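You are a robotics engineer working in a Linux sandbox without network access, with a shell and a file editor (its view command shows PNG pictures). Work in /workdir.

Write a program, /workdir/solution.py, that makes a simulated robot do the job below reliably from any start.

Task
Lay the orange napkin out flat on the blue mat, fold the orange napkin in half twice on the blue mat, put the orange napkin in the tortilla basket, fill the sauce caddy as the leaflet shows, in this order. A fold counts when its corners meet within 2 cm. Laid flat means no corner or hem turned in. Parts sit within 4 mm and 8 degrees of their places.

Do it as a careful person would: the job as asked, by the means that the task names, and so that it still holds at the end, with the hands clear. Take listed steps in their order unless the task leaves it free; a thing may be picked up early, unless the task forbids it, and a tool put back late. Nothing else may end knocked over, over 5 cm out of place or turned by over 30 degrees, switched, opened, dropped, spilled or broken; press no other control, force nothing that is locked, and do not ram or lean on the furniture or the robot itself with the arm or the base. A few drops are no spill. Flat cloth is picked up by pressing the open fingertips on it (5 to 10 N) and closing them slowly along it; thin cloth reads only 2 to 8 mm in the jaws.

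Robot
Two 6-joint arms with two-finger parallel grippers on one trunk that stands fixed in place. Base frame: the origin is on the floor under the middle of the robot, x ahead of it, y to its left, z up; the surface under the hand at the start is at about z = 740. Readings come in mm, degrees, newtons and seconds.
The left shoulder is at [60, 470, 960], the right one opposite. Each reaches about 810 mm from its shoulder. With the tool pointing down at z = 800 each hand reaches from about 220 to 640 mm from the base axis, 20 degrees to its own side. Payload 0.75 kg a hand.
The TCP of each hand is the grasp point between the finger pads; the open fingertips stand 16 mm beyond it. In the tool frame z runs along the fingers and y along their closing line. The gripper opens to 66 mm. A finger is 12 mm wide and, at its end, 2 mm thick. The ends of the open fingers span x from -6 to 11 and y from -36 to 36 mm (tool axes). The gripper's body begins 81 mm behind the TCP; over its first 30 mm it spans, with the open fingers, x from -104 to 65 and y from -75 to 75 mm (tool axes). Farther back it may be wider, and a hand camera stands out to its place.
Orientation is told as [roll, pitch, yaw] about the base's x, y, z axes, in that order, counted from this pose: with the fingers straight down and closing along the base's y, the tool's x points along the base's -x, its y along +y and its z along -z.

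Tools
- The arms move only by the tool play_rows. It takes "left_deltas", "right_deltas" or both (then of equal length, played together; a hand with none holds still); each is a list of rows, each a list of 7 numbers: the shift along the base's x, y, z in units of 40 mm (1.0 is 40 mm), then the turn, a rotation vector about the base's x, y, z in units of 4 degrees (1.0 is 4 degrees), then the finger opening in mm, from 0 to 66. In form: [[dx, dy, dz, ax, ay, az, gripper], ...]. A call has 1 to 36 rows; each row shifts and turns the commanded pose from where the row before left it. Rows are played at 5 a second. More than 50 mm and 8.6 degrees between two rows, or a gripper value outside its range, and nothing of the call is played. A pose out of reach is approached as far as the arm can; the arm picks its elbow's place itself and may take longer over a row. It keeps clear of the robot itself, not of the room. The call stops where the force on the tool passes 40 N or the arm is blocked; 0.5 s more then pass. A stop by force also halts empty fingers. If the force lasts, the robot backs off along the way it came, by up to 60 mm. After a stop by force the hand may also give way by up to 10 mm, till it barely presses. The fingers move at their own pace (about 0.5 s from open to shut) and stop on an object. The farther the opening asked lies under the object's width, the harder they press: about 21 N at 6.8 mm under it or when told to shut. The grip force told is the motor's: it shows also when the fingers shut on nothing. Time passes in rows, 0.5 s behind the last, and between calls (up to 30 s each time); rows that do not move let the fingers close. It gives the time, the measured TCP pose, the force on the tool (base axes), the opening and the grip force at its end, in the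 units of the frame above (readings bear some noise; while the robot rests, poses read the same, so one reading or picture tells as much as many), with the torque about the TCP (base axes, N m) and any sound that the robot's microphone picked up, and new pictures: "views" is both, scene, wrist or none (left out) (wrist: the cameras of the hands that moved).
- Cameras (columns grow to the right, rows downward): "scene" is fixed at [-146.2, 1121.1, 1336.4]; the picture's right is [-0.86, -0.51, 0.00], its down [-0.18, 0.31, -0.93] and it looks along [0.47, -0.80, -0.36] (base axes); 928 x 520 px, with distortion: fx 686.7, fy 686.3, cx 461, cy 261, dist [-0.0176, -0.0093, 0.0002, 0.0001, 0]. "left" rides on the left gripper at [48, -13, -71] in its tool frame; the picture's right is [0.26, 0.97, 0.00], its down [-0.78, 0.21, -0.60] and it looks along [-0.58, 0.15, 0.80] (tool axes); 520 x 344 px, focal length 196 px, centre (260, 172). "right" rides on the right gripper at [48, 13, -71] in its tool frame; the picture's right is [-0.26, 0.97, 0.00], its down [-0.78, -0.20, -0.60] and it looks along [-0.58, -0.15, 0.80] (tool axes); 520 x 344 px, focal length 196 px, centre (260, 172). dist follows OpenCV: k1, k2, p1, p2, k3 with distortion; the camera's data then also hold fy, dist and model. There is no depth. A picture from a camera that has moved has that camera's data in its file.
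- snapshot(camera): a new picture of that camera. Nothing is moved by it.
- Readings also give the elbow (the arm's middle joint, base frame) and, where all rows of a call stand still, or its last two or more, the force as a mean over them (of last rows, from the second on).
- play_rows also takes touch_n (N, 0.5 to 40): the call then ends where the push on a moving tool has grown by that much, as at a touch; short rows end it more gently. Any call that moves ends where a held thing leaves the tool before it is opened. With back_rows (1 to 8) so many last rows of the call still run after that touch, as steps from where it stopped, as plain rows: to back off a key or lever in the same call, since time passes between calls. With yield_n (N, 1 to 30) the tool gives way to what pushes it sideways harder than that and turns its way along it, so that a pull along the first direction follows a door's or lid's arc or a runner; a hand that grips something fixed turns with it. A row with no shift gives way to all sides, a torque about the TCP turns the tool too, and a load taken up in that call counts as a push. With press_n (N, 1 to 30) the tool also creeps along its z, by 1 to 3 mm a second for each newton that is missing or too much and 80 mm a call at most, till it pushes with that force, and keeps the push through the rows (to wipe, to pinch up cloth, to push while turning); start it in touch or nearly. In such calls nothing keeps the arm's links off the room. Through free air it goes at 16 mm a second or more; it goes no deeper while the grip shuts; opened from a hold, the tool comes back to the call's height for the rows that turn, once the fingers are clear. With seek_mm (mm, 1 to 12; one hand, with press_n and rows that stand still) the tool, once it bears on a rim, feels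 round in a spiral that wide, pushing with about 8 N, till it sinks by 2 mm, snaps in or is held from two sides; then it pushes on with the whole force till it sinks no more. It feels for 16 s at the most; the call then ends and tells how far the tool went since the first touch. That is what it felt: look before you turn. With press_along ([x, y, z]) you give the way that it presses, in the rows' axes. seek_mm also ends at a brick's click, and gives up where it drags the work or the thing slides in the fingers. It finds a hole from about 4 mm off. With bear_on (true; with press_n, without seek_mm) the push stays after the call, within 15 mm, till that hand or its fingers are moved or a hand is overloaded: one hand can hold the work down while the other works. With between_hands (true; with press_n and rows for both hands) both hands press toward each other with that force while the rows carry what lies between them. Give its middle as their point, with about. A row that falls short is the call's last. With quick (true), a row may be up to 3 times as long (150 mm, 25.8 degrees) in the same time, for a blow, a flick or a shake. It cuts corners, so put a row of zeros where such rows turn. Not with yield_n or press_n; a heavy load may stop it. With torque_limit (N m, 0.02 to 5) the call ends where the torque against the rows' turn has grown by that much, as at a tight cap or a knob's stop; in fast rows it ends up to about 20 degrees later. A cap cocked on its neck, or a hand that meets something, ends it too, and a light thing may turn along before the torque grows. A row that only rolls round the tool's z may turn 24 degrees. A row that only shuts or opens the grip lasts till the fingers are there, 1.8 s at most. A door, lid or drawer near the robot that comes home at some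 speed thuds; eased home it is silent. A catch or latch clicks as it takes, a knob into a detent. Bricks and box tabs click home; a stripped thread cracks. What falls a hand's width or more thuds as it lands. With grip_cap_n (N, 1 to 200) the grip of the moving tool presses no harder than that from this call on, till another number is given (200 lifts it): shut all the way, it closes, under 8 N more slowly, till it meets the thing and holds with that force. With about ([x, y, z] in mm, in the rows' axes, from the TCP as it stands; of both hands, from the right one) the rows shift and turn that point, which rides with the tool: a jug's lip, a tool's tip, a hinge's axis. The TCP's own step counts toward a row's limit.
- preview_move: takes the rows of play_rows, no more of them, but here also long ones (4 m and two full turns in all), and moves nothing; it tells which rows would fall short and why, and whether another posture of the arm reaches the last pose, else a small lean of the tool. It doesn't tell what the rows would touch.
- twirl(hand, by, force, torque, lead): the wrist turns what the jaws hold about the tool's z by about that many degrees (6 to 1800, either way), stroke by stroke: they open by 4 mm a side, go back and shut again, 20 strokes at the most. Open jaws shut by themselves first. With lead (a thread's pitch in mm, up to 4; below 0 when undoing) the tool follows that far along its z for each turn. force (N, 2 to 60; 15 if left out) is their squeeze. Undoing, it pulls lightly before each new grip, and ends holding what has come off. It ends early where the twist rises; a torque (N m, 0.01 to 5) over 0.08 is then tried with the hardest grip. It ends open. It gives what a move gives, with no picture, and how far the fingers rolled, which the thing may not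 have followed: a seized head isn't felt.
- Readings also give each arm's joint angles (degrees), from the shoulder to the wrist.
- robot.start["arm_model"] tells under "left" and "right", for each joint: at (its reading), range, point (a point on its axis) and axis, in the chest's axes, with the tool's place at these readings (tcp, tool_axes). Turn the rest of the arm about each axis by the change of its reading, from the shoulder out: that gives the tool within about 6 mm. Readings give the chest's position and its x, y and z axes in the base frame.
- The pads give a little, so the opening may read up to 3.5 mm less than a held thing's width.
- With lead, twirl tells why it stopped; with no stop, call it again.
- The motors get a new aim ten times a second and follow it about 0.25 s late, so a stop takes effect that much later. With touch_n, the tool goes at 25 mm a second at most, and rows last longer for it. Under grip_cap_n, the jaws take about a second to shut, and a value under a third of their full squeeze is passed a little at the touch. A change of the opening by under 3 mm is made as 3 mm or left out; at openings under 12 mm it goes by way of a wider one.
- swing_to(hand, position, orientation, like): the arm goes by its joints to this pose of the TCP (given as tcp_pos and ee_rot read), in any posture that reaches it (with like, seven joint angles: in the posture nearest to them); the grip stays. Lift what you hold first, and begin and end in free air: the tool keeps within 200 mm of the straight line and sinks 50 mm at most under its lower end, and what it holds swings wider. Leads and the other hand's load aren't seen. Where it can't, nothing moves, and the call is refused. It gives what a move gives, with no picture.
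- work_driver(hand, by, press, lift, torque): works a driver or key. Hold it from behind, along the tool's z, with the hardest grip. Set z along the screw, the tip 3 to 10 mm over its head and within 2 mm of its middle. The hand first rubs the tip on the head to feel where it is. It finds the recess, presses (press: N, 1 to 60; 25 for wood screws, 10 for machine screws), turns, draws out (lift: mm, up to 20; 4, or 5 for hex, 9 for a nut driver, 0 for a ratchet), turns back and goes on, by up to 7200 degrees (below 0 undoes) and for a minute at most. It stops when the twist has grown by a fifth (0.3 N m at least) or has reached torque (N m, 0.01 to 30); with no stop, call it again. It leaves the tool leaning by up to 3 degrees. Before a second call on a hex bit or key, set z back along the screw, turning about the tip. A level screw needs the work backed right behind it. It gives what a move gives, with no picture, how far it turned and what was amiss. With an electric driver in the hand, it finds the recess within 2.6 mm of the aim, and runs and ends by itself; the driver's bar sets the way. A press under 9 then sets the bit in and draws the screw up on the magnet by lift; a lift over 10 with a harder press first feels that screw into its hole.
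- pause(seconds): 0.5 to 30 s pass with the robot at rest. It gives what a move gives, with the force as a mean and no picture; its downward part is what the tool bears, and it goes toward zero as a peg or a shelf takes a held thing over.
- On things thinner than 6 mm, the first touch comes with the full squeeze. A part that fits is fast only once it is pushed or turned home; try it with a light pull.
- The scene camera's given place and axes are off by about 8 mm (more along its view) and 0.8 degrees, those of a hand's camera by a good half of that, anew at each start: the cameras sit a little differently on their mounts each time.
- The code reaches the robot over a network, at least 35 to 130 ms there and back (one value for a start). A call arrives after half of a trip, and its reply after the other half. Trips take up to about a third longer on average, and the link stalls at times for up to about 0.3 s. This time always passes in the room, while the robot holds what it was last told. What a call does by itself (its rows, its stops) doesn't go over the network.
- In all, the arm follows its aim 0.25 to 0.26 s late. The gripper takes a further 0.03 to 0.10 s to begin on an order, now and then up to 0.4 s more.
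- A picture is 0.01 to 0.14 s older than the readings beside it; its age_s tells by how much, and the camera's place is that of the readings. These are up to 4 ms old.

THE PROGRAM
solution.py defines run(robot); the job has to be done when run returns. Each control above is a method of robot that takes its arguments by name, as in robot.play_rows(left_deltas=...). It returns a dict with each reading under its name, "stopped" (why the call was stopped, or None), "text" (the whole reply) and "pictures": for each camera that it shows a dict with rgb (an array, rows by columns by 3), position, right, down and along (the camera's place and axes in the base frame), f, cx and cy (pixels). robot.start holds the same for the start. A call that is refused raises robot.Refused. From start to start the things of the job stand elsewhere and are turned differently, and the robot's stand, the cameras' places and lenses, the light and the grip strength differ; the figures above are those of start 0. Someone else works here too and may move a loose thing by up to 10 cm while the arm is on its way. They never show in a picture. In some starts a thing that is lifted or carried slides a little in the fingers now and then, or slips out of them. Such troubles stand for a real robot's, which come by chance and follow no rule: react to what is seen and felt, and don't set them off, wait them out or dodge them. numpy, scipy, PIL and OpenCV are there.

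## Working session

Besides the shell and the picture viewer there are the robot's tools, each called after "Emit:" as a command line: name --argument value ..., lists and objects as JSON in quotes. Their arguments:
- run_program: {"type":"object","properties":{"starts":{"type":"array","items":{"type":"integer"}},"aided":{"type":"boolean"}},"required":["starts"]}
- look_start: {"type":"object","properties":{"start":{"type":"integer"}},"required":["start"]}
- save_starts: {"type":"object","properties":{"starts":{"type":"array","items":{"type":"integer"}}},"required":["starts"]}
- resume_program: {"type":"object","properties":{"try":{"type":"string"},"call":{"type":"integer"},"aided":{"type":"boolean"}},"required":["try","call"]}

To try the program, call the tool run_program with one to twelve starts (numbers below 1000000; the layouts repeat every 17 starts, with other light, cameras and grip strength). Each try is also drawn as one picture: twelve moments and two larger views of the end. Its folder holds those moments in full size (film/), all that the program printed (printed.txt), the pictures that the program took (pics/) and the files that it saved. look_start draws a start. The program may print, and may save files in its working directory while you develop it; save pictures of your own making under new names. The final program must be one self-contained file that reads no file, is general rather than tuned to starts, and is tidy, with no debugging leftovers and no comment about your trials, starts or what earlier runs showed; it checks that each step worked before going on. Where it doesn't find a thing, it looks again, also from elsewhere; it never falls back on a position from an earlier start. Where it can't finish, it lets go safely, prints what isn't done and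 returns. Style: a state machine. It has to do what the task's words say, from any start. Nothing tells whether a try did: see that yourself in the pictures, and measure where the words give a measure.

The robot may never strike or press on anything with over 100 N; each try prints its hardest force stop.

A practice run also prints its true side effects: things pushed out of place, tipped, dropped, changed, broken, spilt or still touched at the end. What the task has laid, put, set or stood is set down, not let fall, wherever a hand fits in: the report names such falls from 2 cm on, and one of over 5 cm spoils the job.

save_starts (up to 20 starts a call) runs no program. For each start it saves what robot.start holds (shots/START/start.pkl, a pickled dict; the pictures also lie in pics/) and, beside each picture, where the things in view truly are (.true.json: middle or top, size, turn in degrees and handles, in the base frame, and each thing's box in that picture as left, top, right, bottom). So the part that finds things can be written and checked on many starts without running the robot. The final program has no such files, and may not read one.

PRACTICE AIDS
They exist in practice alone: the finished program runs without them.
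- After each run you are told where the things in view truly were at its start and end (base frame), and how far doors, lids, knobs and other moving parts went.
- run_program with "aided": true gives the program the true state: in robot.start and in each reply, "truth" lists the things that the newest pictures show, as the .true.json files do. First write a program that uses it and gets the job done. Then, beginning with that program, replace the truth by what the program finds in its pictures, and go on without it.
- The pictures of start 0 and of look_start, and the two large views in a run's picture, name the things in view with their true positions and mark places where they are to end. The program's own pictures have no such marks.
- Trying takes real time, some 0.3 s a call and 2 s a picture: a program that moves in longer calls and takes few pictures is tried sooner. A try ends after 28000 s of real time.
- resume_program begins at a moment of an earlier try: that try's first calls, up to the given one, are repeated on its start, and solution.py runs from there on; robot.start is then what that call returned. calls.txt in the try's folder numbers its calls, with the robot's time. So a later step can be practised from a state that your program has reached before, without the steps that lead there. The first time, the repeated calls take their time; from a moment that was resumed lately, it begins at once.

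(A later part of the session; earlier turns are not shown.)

View /workdir/tmp/a.png

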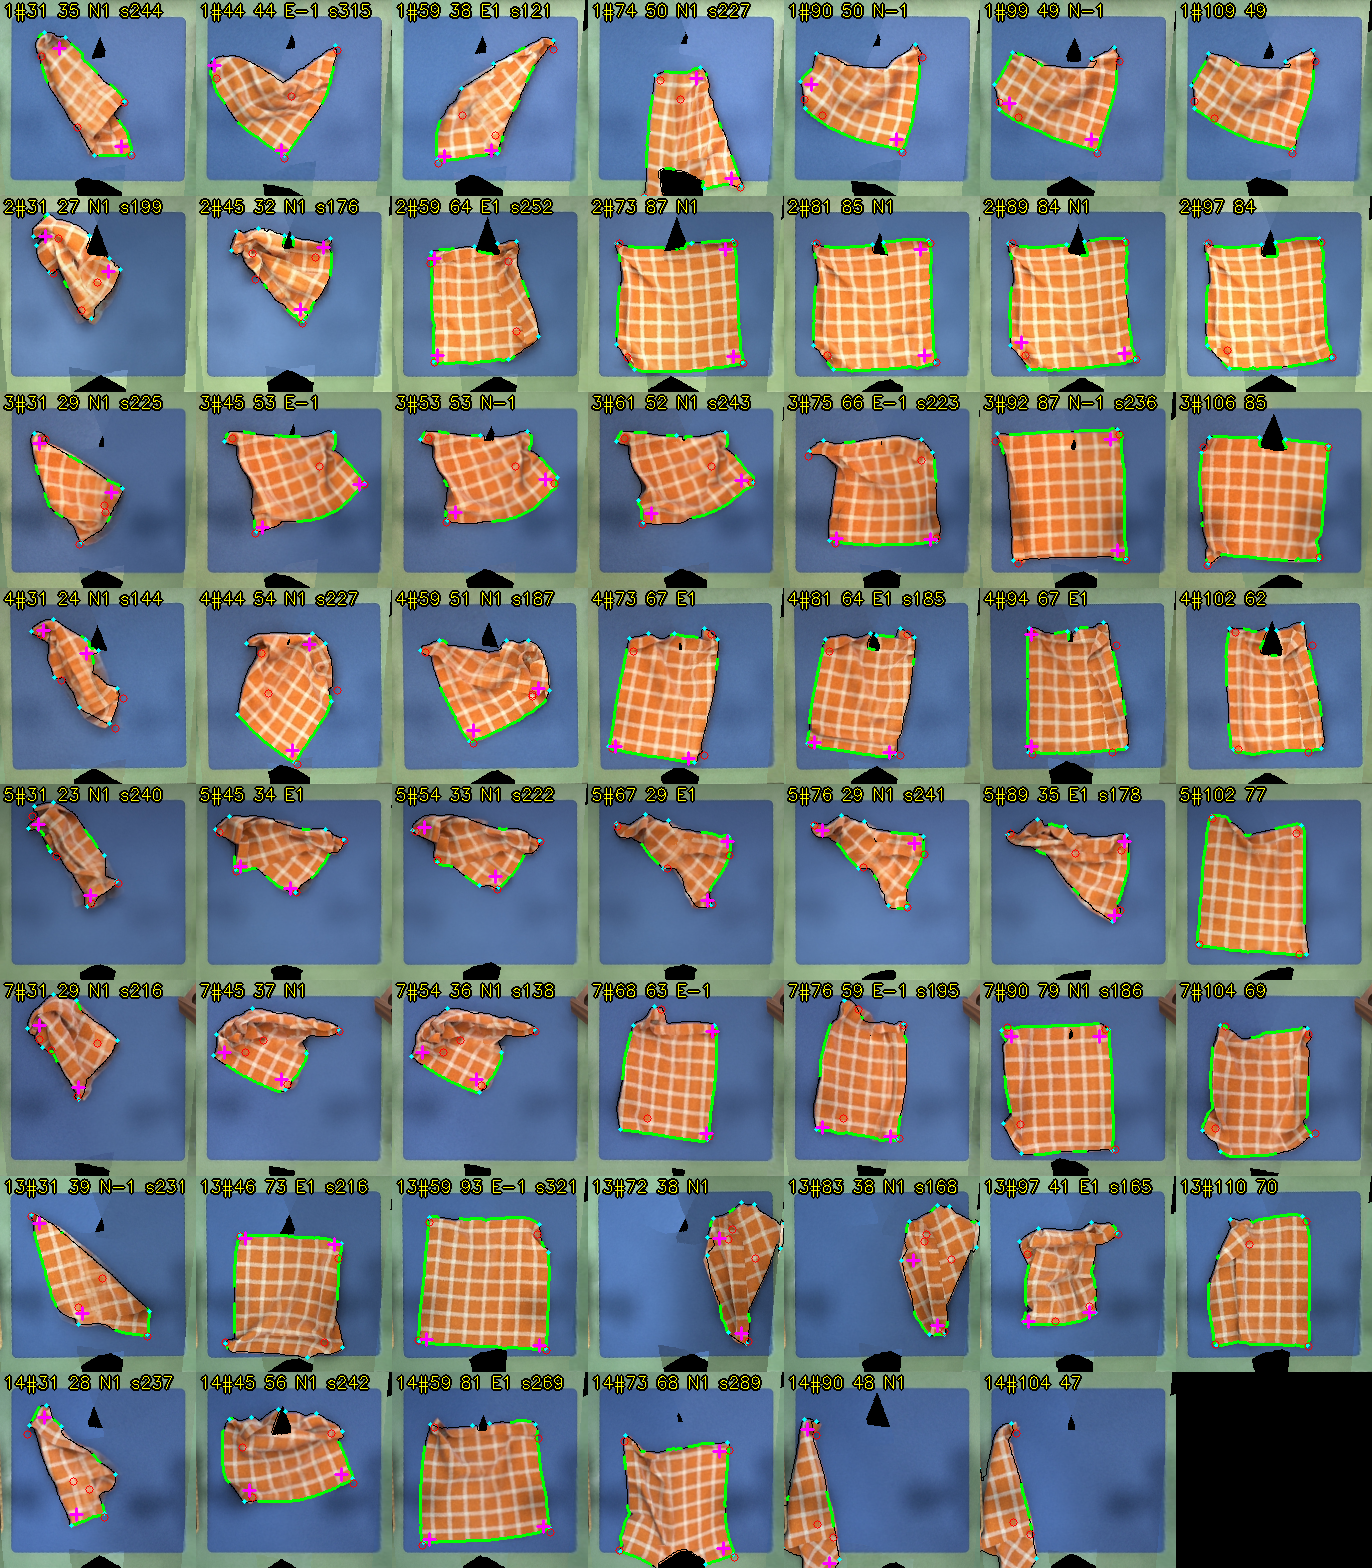

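```bash
cd /workdir; wc -l src/*.py dev/*.py; cat src/a_core.py
```

```text
   293 src/a_core.py
   146 src/b_calib.py
   179 src/c_rig.py
    67 src/d_room.py
   159 src/e_sheet.py
   149 src/f_cloth.py
   274 src/g_napkin.py
    67 src/z_dev.py
    53 dev/base0.py
     7 dev/brief.py
    65 dev/cal0.py
    17 dev/cal1.py
    30 dev/cal2.py
    45 dev/e1.py
    95 dev/e2.py
    36 dev/e3.py
    56 dev/e4.py
    60 dev/e5.py
    38 dev/e6.py
    28 dev/fake.py
    80 dev/fing.py
    15 dev/fv.py
    12 dev/fv2.py
    65 dev/lib.py
    16 dev/mont.py
    13 dev/pinches.py
    18 dev/show.py
    18 dev/t10.py
    15 dev/t11.py
    22 dev/t2.py
    15 dev/t3.py
     8 dev/t4.py
    16 dev/t5.py
    31 dev/t6.py
    13 dev/t7.py
    30 dev/t8.py
    19 dev/t9.py
     8 dev/t_cal.py
    13 dev/v1.py
  2291 total
"""Spread and fold the napkin, lay it in the basket, then fill the sauce caddy.

Lengths are in mm and angles in degrees. All poses are true poses in the base
frame: each arm first calibrates itself on the mat and on its own fingers.
"""
import functools
import itertools
import re

import cv2
import numpy as np
from scipy.ndimage import gaussian_filter1d, map_coordinates, maximum_filter1d, median_filter
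from scipy.optimize import least_squares

HANDS = ("left", "right")
UP = np.array([0.0, 0.0, 1.0])
TABLE_Z = 740.0
MAT_Z = 742.0
MAT_HALF = np.array([190.0, 200.0])
OPEN = 66.0
TIP = np.array([3.5, 0.0, 16.0])    # middle between the fingertips, tool frame
WRIST_REACH = 592.0                 # from the shoulder to the wrist, with a margin
HAND_LENGTH = 200.0                 # from the wrist to the TCP
LEAST_RISE = 12.5                   # of the upper arm over the level
LINK_LENGTH = 305.0                 # upper arm and forearm

# Balls (x, y, z in the tool frame, radius) that cover the hand's body and one shut finger.
BODY = np.array([[x, y, -96, 15] for x in np.linspace(-91, 52, 7) for y in np.linspace(-62, 62, 6)]
                + [[48, 0, -75, 22], [0, 0, -135, 45], [0, 0, -168, 42]])
FINGER = np.array([[3, 2, 11, 5], [3, 4, -3, 8], [3, 7, -20, 12], [3, 11, -42, 18], [0, 16, -66, 22]])

# Outline of the two open fingers in the left camera's view (tool frame):
# inner edge, tip, outer edge. The right camera sees its mirror image.
FINGERS = np.array([
    [[-14.6, -35.3, -46.7], [-1.4, -32.9, 16.1], [9.0, -32.9, 16.1], [21.2, -50.8, -36.7]],
    [[-14.8, 33.1, -46.7], [-1.4, 32.9, 16.0], [8.8, 32.9, 16.1], [18.0, 43.6, -22.0]]])


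class Trouble(Exception):
    """The job cannot go on."""


# ---------------------------------------------------------------- geometry

def unit(v):
    return np.asarray(v, float) / (np.linalg.norm(v) + 1e-9)


def norm(v):
    return np.linalg.norm(v, axis=-1)


def wrap(angle, period=360.0):
    return (angle + period / 2) % period - period / 2


def bearing(v):
    return np.degrees(np.arctan2(v[1], v[0]))


def along(angle):
    return np.array([np.cos(np.radians(angle)), np.sin(np.radians(angle))])


def across(v):
    """The plane vector turned by a quarter turn to the left."""
    return np.array([-v[1], v[0]])


def at(xy, z):
    return np.array([xy[0], xy[1], z], float)


def turn(rotvec):
    return cv2.Rodrigues(np.radians(np.asarray(rotvec, float)))[0]


def turn_of(matrix):
    return np.degrees(cv2.Rodrigues(np.asarray(matrix, float))[0].ravel())


def turn2(angle):
    return turn([0, 0, angle])[:2, :2]


def tool(heading, tilt=0.0, roll=0.0):
    """Tool axes: the camera looks towards `heading`, the fingers lean that way by `tilt`."""
    return turn([0, 0, heading]) @ turn([0, -tilt, 0]) @ turn([roll, 0, 0]) @ np.diag([-1.0, 1, -1])


def sample(image, pixels):
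    return map_coordinates(image, [pixels[..., 1], pixels[..., 0]], order=1, mode="nearest")


class View:
    """A picture with the pose of its camera."""

    def __init__(self, picture, axes, position):
        self.rgb, self.axes, self.position = picture["rgb"], axes, position
        self.focal = picture["f"]
        self.centre = np.array([picture["cx"], picture["cy"]]) - 0.5
        self.fingers = []

    def free(self):
        """The part of the picture that the fingers do not hide."""
        free = np.ones(self.rgb.shape[:2], np.uint8)
        for root, inner, outer, back in self.fingers:
            outline = [inner + 6 * (root - inner), inner, outer, outer + 9 * (back - outer)]
            cv2.fillPoly(free, [np.int32(outline)], 0)
        return cv2.erode(free, np.ones((7, 7)))

    def project(self, points):
        local = (np.asarray(points) - self.position) @ self.axes
        return local[..., :2] / np.maximum(local[..., 2:], 1.0) * self.focal + self.centre

    def rays(self, pixels):
        flat = (np.asarray(pixels, float) - self.centre) / self.focal
        return np.concatenate([flat, np.ones(flat.shape[:-1] + (1,))], -1) @ self.axes.T

    def on_plane(self, pixels, z):
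        rays = self.rays(pixels)
        depth = (z - self.position[2]) / np.minimum(rays[..., 2:], -0.02)
        return self.position[:2] + depth * rays[..., :2]

    def shows(self, pixels, margin=0):
        size = np.array(self.rgb.shape[1::-1])
        return np.all((pixels >= margin) & (pixels <= size - 1 - margin), axis=-1)

    def sees(self, pixels):
        return self.shows(pixels, 1) & (sample(self.free, pixels) > 0)


# ---------------------------------------------------------------- one arm

class Arm:
    """Kinematics of one arm, and the errors that lie between its readings and the truth."""

    JOINTS = [0, 1, 3, 4, 5, 6]
    # Spread of: six joint offsets, base shift, camera turn and camera shift on the hand.
    SPREAD = np.array([1.3, 0.6, 0.6, 3, 2, 3] + [5.0] * 3 + [0.45] * 3 + [4.5] * 3)
    PLAY = np.array([0.3, 0.5, 0.38, 0.18, 0.15, 0.35])    # how far friction holds each joint back

    def __init__(self, side, start):
        model = start["arm_model"][side]
        chest = np.array(start["chest position"])
        self.side = side
        self.sign = 1 if side == "left" else -1
        self.zero = np.array(model["at"])[self.JOINTS]
        self.limits = np.array(model["range"])[self.JOINTS]
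        self.joint_axes = [unit(a) for a in np.array(model["axis"])[self.JOINTS]]
        self.joint_points = np.array(model["point"])[self.JOINTS] + chest
        self.shoulder = self.joint_points[1]
        u, _, v = np.linalg.svd(np.array(model["tool_axes"]).T)
        self.zero_pose = u @ v, np.array(model["tcp"]) + chest
        self.roll_sign = np.sign(self.joint_axes[5] @ self.zero_pose[0][:, 2])
        self.errors = np.zeros(15)
        self.lag = np.zeros(6)
        self.grip = OPEN
        self.note(start)

    def note(self, reply):
        roll, pitch, yaw = reply[self.side + "_ee_rot"]
        self.read_axes = tool(yaw, -pitch, roll)
        self.read_tcp = np.array(reply[self.side + "_tcp_pos"])
        self.joints = np.array(reply[self.side + "_joint angles"])[self.JOINTS]
        self.width = reply[self.side + "_gripper_width"]
        self.force = np.array(reply[self.side + "_force"])

    def forward(self, joints):
        """Tool axes, TCP and Jacobian."""
        rot, shift, axes, points = np.eye(3), np.zeros(3), [], []
        for axis, point, angle in zip(self.joint_axes, self.joint_points, joints - self.zero):
            axes.append(rot @ axis)
            points.append(rot @ point + shift)
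            step = turn(axes[-1] * angle)
            rot, shift = step @ rot, step @ (shift - points[-1]) + points[-1]
        tcp = rot @ self.zero_pose[1] + shift
        jacobian = np.vstack([np.transpose(axes), np.radians(np.cross(axes, tcp - points).T)])
        return rot @ self.zero_pose[0], tcp, jacobian

    def solve(self, axes, tcp, joints):
        """Joint angles for a pose, going on from the given ones."""
        for _ in range(25):
            now_axes, now_tcp, jacobian = self.forward(joints)
            miss = np.r_[turn_of(axes @ now_axes.T), tcp - now_tcp]
            if norm(miss) < 0.05:
                break
            joints = joints + self.joint_step(jacobian, miss)
            joints[2] = max(joints[2], 12)
        return joints

    @staticmethod
    def joint_step(jacobian, motion):
        step = np.linalg.solve(jacobian.T @ jacobian + 0.003 * np.eye(6), jacobian.T @ motion)
        return step * min(1.0, 20 / (np.abs(step).max() + 1e-9))

    def leading(self, rows):
        """The rows, with each joint led by its play, so that the tool does not trail them."""
        joints, led = self.joints, []
        for row in rows:
            motion = np.r_[4 * np.array(row[3:6]), 40 * np.array(row[:3])]
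            jacobian = self.forward(joints)[2]
            step = self.joint_step(jacobian, motion)
            joints = joints + step
            joints[2] = max(joints[2], 12)
            extra = np.clip(self.lag + 6 * step, -self.PLAY, self.PLAY) - self.lag
            for share in (1, 0.5, 0.25, 0):
                whole = motion + jacobian @ (share * extra)
                if norm(whole[:3]) < 8.55 and norm(whole[3:]) < 49.8:
                    break
            self.lag = self.lag + share * extra
            led.append([*whole[3:] / 40, *whole[:3] / 4, row[6]])
        return led

    def correction(self, joints, errors):
        """The rigid motion that takes the hand as it is read to the hand as it is."""
        read_axes, read_tcp, _ = self.forward(joints)
        axes, tcp, _ = self.forward(joints + errors[:6])
        rot = axes @ read_axes.T
        return rot, tcp + errors[6:9] - rot @ read_tcp

    def pose(self):
        """True tool axes and the true place of the fingertips."""
        rot, shift = self.correction(self.joints, self.errors)
        axes = rot @ self.read_axes
        return axes, rot @ self.read_tcp + shift + axes @ TIP

    def reading_for(self, axes, tip, joints):
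        """The axes, TCP and joint angles that are read when the fingertips truly stand so."""
        offsets = self.errors[:6]
        joints = self.solve(axes, tip - axes @ TIP - self.errors[6:9], joints + offsets) - offsets
        joints[5] = np.clip(wrap(joints[5]), -166, 166)
        return self.forward(joints)[:2] + (joints,)

    def overreach(self, axes, tip):
        """By about how much the wrist lies too far or too low for the arm; at most 0 if in reach."""
        span = tip - axes @ TIP - HAND_LENGTH * axes[:, 2] - self.shoulder
        length = norm(span)
        rise = np.arcsin(span[2] / length) + np.arccos(min(length / (2 * LINK_LENGTH), 1))
        return max(length - WRIST_REACH, 3 * (LEAST_RISE - np.degrees(rise)))

    def outward(self, point):
        return bearing(np.asarray(point)[:2] - self.shoulder[:2])

    def leaned(self, tip, axes, least=0.0):
        """These tool axes, leaning away from the shoulder as far as it takes to reach the point."""
        sideways = at(-across(along(self.outward(tip))), 0)
        best = np.inf, axes
        for lean in np.arange(least, 70, 1.5):
            leaning = turn(lean * sideways) @ axes
            beyond = self.overreach(leaning, tip)
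            if beyond <= 0:
                return leaning
            best = min(best, (beyond + lean / 20, leaning), key=lambda entry: entry[0])
        return best[1]

    def balls(self, axes, tip, opening=OPEN):
        """Centres and radii of balls that cover the hand and the forearm."""
        hand = np.vstack([BODY, FINGER + [0, opening / 2, 0, 0],
                          FINGER * [1, -1, 1, 1] - [0, opening / 2, 0, 0]])
        tcp = tip - axes @ TIP
        wrist = tcp - HAND_LENGTH * axes[:, 2]
        span = wrist - self.shoulder
        rise = np.sqrt(max(LINK_LENGTH ** 2 - span @ span / 4, 0))
        elbow = wrist - span / 2 + rise * unit(np.cross(np.cross(span, UP), span))
        forearm = np.linspace(wrist, elbow, 8)
        return np.vstack([tcp + hand[:, :3] @ axes.T, forearm]), np.r_[hand[:, 3], [40.0] * 8]

    def raw(self, picture):
        """A picture of this hand's camera together with the arm's readings."""
        return dict(picture, joints=self.joints, tool=self.read_axes, tcp=self.read_tcp,
                    width=self.width)

    def mounted(self, raw, errors):
        """The view in the tool frame."""
        axes = raw["tool"].T @ np.column_stack([raw["right"], raw["down"], raw["along"]])
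        position = raw["tool"].T @ (raw["position"] - raw["tcp"])
        return View(raw, turn(errors[9:12]) @ axes, position + errors[12:15])

    def view(self, raw, errors=None):
        """The view in the base frame."""
        errors = self.errors if errors is None else errors
        local = self.mounted(raw, errors)
        rot, shift = self.correction(raw["joints"], errors)
        position = rot @ (raw["tcp"] + raw["tool"] @ local.position) + shift
        view = View(raw, rot @ raw["tool"] @ local.axes, position)
        view.fingers = local.project(self.fingers(raw["width"]))
        return view

    def fingers(self, opening=OPEN):
        inward = np.array([[[0, 1, 0]], [[0, -1, 0]]]) * (OPEN - opening) / 2
        return (FINGERS + inward) * [1, self.sign, 1]
```

```bash
cd /workdir; cat src/c_rig.py src/d_room.py
```

```text
# ---------------------------------------------------------------- both arms

def pose(tip=None, axes=None, grip=None, pace=45.0):
    """A waypoint of the fingertips; what is left out stays. `pace` is in mm a row."""
    return tip, axes, grip, pace


def apart(first, second):
    """The least distance between two sets of balls."""
    return (norm(first[0][:, None] - second[0]) - first[1][:, None] - second[1]).min()


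def in_step(ways):
    """The hands' ways as lists of equal length."""
    ways = {side: way if isinstance(way, list) else [way] for side, way in ways.items()}
    count = max(map(len, ways.values()))
    return {side: way + [pose()] * (count - len(way)) for side, way in ways.items()}


class Leg:
    """A straight move between two readings; the wrist rolls the way that its range allows."""

    def __init__(self, arm, here, there, grip, pace):
        self.start, self.shift, self.grip = here[0], there[1] - here[1], grip
        self.roll = np.array([0, 0, arm.roll_sign * (there[2][5] - here[2][5])])
        self.swing = turn_of(there[0] @ turn(-self.roll) @ here[0].T)
        turning = max(norm(turn_of(self.axes(u + 0.01) @ self.axes(u).T)) for u in (0, 0.5, 1))
        self.rows = max(norm(self.shift) / pace, 100 * turning / 8.4, 1)

    def axes(self, share):
        return turn(self.swing * share) @ self.start @ turn(self.roll * share)

    def played(self, shares):
        return [[*self.shift * (b - a) / 40, *turn_of(self.axes(b) @ self.axes(a).T) / 4, self.grip]
                for a, b in zip(shares, shares[1:])]


class Rig:
    """Moves the arms to true poses and takes pictures."""

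    def __init__(self, robot):
        self.robot = robot
        self.arms = {side: Arm(side, robot.start) for side in HANDS}
        self.reply = robot.start
        self.stopped = None
        self.patience = 3

    def tip(self, side):
        return self.arms[side].pose()[1]

    def axes(self, side):
        return self.arms[side].pose()[0]

    def play(self, rows, **options):
        """Play rows in as many calls as they need; gives the number of a row that fell short."""
        total = len(next(iter(rows.values())))
        for first in range(0, total, 36):
            part = {side + "_deltas": np.array(r[first:first + 36], float).tolist()
                    for side, r in rows.items()}
            self.reply = self.robot.play_rows(**part, **options)
            self.stopped = self.reply["stopped"]
            for side, arm in self.arms.items():
                arm.note(self.reply)
                if side in rows:
                    arm.grip = float(part[side + "_deltas"][-1][6])
                    arm.lag *= not (self.stopped or "press_n" in options)
            short = re.search(r"out of reach.*?row (\d+)", self.reply["text"])
            if self.stopped or short:
                return first + int(short.group(1)) if short and not self.stopped else None
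        return None

    def move(self, ways, rest=0, **options):
        """Go through each hand's waypoints, the hands keeping step; true unless stopped."""
        ways = in_step(ways)
        count = len(next(iter(ways.values())))
        legs = {side: self.legs(self.arms[side], way) for side, way in ways.items()}
        rows, ends = {side: [] for side in ways}, []
        for number in range(count):
            steps = int(np.ceil(max(legs[side][number].rows for side in ways)))
            shares = np.linspace(0, 1, steps + 1)
            if number == count - 1 and max(norm(legs[s][number].shift) for s in ways) > 13 * steps:
                shares = np.insert(shares, -1, 1 - 0.32 / steps)
            for side in ways:
                rows[side] += legs[side][number].played(shares)
            ends.append(len(rows[side]))
        for side in ways:
            rows[side] = self.arms[side].leading(rows[side]) + [[0] * 6 + [rows[side][-1][6]]] * rest
        short = self.play(rows, **options)
        # A row that falls short ends its call: go on from there, but not for ever.
        if short and short < ends[-1] and self.patience > 0:
            self.patience -= 1
            done = np.searchsorted(ends, short, side="right")
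            self.move({side: way[done:] for side, way in ways.items()}, rest, **options)
            self.patience += 1
        return not self.stopped

    @staticmethod
    def legs(arm, way):
        (axes, tip), grip = arm.pose(), arm.grip
        here, legs = (arm.read_axes, arm.read_tcp, arm.joints), []
        for new_tip, new_axes, new_grip, pace in way:
            grip = grip if new_grip is None else new_grip
            there = here
            if new_tip is not None or new_axes is not None:
                tip = tip if new_tip is None else np.asarray(new_tip, float)
                axes = axes if new_axes is None else new_axes
                there = arm.reading_for(arm.leaned(tip, axes), tip, here[2])
            legs.append(Leg(arm, here, there, grip, pace))
            here = there
        return legs

    def settle(self, goals, within=2.0, tries=2):
        """Take up what the soft joints left of a move; goals are (tip, axes) for each hand."""
        for _ in range(tries):
            off = {s: pose(*goal, pace=6) for s, goal in goals.items()
                   if norm(goal[0] - self.tip(s)) > within}
            if not off:
                break
            self.move(off)

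    def picture(self, side):
        """A new picture of a hand's camera, with the readings."""
        return self.arms[side].raw(self.robot.snapshot(camera=side)["pictures"][side])

    def view(self, side):
        return self.arms[side].view(self.picture(side))

    def closest(self, *turns):
        """How close the arms come to each other over these moves."""
        poses, least = {side: arm.pose() for side, arm in self.arms.items()}, np.inf
        for ways in map(in_step, turns):
            for stops in zip(*ways.values()):
                goals = dict(poses)
                for side, (tip, axes, _, _) in zip(ways, stops):
                    tip = poses[side][1] if tip is None else np.asarray(tip)
                    goals[side] = self.arms[side].leaned(tip, poses[side][0] if axes is None else axes), tip
                for share in np.linspace(0.2, 1, 5):
                    least = min(least, apart(*(self.arms[side].balls(
                        turn(share * turn_of(goals[side][0] @ axes.T)) @ axes,
                        tip + share * (goals[side][1] - tip)) for side, (axes, tip) in poses.items())))
                poses = goals
        return least

    def travel(self, ways, **options):
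        """Move through free air: both hands at once, or in turn if they would come too close."""
        plans = [[ways]]
        if len(ways) == 2:
            plans += [[{side: ways[side]} for side in order] for order in (HANDS, HANDS[::-1])]
        turns = max(plans, key=lambda plan: min(self.closest(*plan) + 8 * (len(plan) == 1), 40))
        return all([self.move(ways, **options) for ways in turns])

    def look(self, ways):
        """Move, come to rest and give the views of the hands that moved."""
        self.travel(ways, rest=2)
        return [self.view(side) for side in ways]


# Left-hand poses (x, y, z, heading, tilt) for the calibration; the right hand mirrors them.
SURVEY = {
    "left": [(330, 150, 960, -45, -10), (400, 140, 890, -92, 0), (400, 110, 880, -52, 28),
             (290, 150, 830, -48, 10), (300, 110, 1030, -5, -15), (520, 200, 960, -100, 5)],
    "right": [(330, -200, 960, 45, -10), (400, -200, 900, 92, 0), (400, -170, 900, 52, 28),
              (300, -170, 900, 40, 5), (300, -150, 1030, 5, -15), (540, -420, 980, 110, 15)]}


def survey(rig, lift=0.0):
    """Photograph the mat from several postures and calibrate the arms; gives the mat's place."""
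    raws = {side: [] for side in HANDS}
    for stops in zip(*(SURVEY[side] for side in HANDS)):
        rig.move({side: pose([x, y, z + lift], tool(heading, tilt), OPEN)
                  for side, (x, y, z, heading, tilt) in zip(HANDS, stops)}, rest=2)
        for side in HANDS:
            raws[side].append(rig.picture(side))
    for arm in rig.arms.values():
        arm.errors = np.zeros(15)
    mat, miss = calibrate(rig.arms, raws)
    return mat if miss < 1.0 else None


# ---------------------------------------------------------------- keeping clear

class Room:
    """What stands round the mat, and hand poses that keep clear of it."""

    def __init__(self, arms, mat):
        self.arms, self.mat = arms, mat
        self.posts = {}    # name: (x, y, radius, top)

    def gap(self, balls, but=()):
        """The least distance from these balls to the things on the table and to the leaflet."""
        centres, radii = balls
        x, y, z = centres.T
        leaflet = np.maximum(0.93 * (self.mat[0] + MAT_HALF[0] + 5 + 0.4 * (z - TABLE_Z) - x),
                             np.maximum(z - 1010, y - self.mat[1] - MAT_HALF[1]))
        gaps = [leaflet - radii]
        for name, (px, py, radius, top) in self.posts.items():
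            if name not in but:
                beside = np.hypot(x - px, y - py) - radius
                gaps.append(np.hypot(np.maximum(beside, 0), np.maximum(z - top, 0)) - radii)
        return np.min(gaps)

    def stances(self, side, tip, heading, opening, strict=25.0):
        """Poses with level fingertips at that point, best first: (cost, heading, axes, balls)."""
        arm, found = self.arms[side], []
        outward = arm.outward(tip)
        turns = np.arange(-100, 101, 10.0)
        for own in heading + 180 * np.round((outward - heading) / 180) + turns:
            for tilt in np.arange(-24, 43, 6.0) if abs(own - outward) <= 100 else ():
                axes = tool(own, tilt)
                if arm.overreach(axes, tip) <= 0:
                    balls = arm.balls(axes, tip, opening)
                    gap = self.gap(balls)
                    if gap > 8:
                        cost = (wrap(own - heading, 180) / strict) ** 2 + (tilt / 30) ** 2
                        cost += ((own - outward) / 150) ** 2 + (max(25 - gap, 0) / 12) ** 2
                        found.append((cost, own, axes, balls))
        return sorted(found, key=lambda stance: stance[0])

    def together(self, choices):
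        """The cheapest stances of one or two hands that leave room between them, or None."""
        if len(choices) == 1:
            return next(({side: found[0]} for side, found in choices.items() if found), None)
        pairs = sorted(itertools.product(choices["left"][:60], choices["right"][:60]),
                       key=lambda pair: pair[0][0] + pair[1][0])
        return next((dict(zip(HANDS, pair)) for pair in pairs[:1500]
                     if apart(pair[0][3], pair[1][3]) > 25), None)

    def carrying(self, tips, headings):
        """Tool axes for shut hands at these points, near the given headings and well clear."""
        best = -np.inf, None
        for share, lean in itertools.product((1, 0.6, 0.3, 0), (0, 12, 24, 36, -12)):
            axes, balls = {}, []
            for side, tip in tips.items():
                arm = self.arms[side]
                outward = arm.outward(tip)
                heading = outward + share * np.clip(wrap(headings[side] - outward), -115, 115)
                axes[side] = arm.leaned(tip, tool(heading), lean)
                balls.append(arm.balls(axes[side], tip, 30))
            gap = min([self.gap(b) for b in balls] + [apart(*balls) - 15] * (len(balls) - 1)
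                      if len(balls) > 1 else [self.gap(balls[0])])
            if gap > 12:
                return axes
            best = max(best, (gap, axes), key=lambda entry: entry[0])
        return best[1]
```

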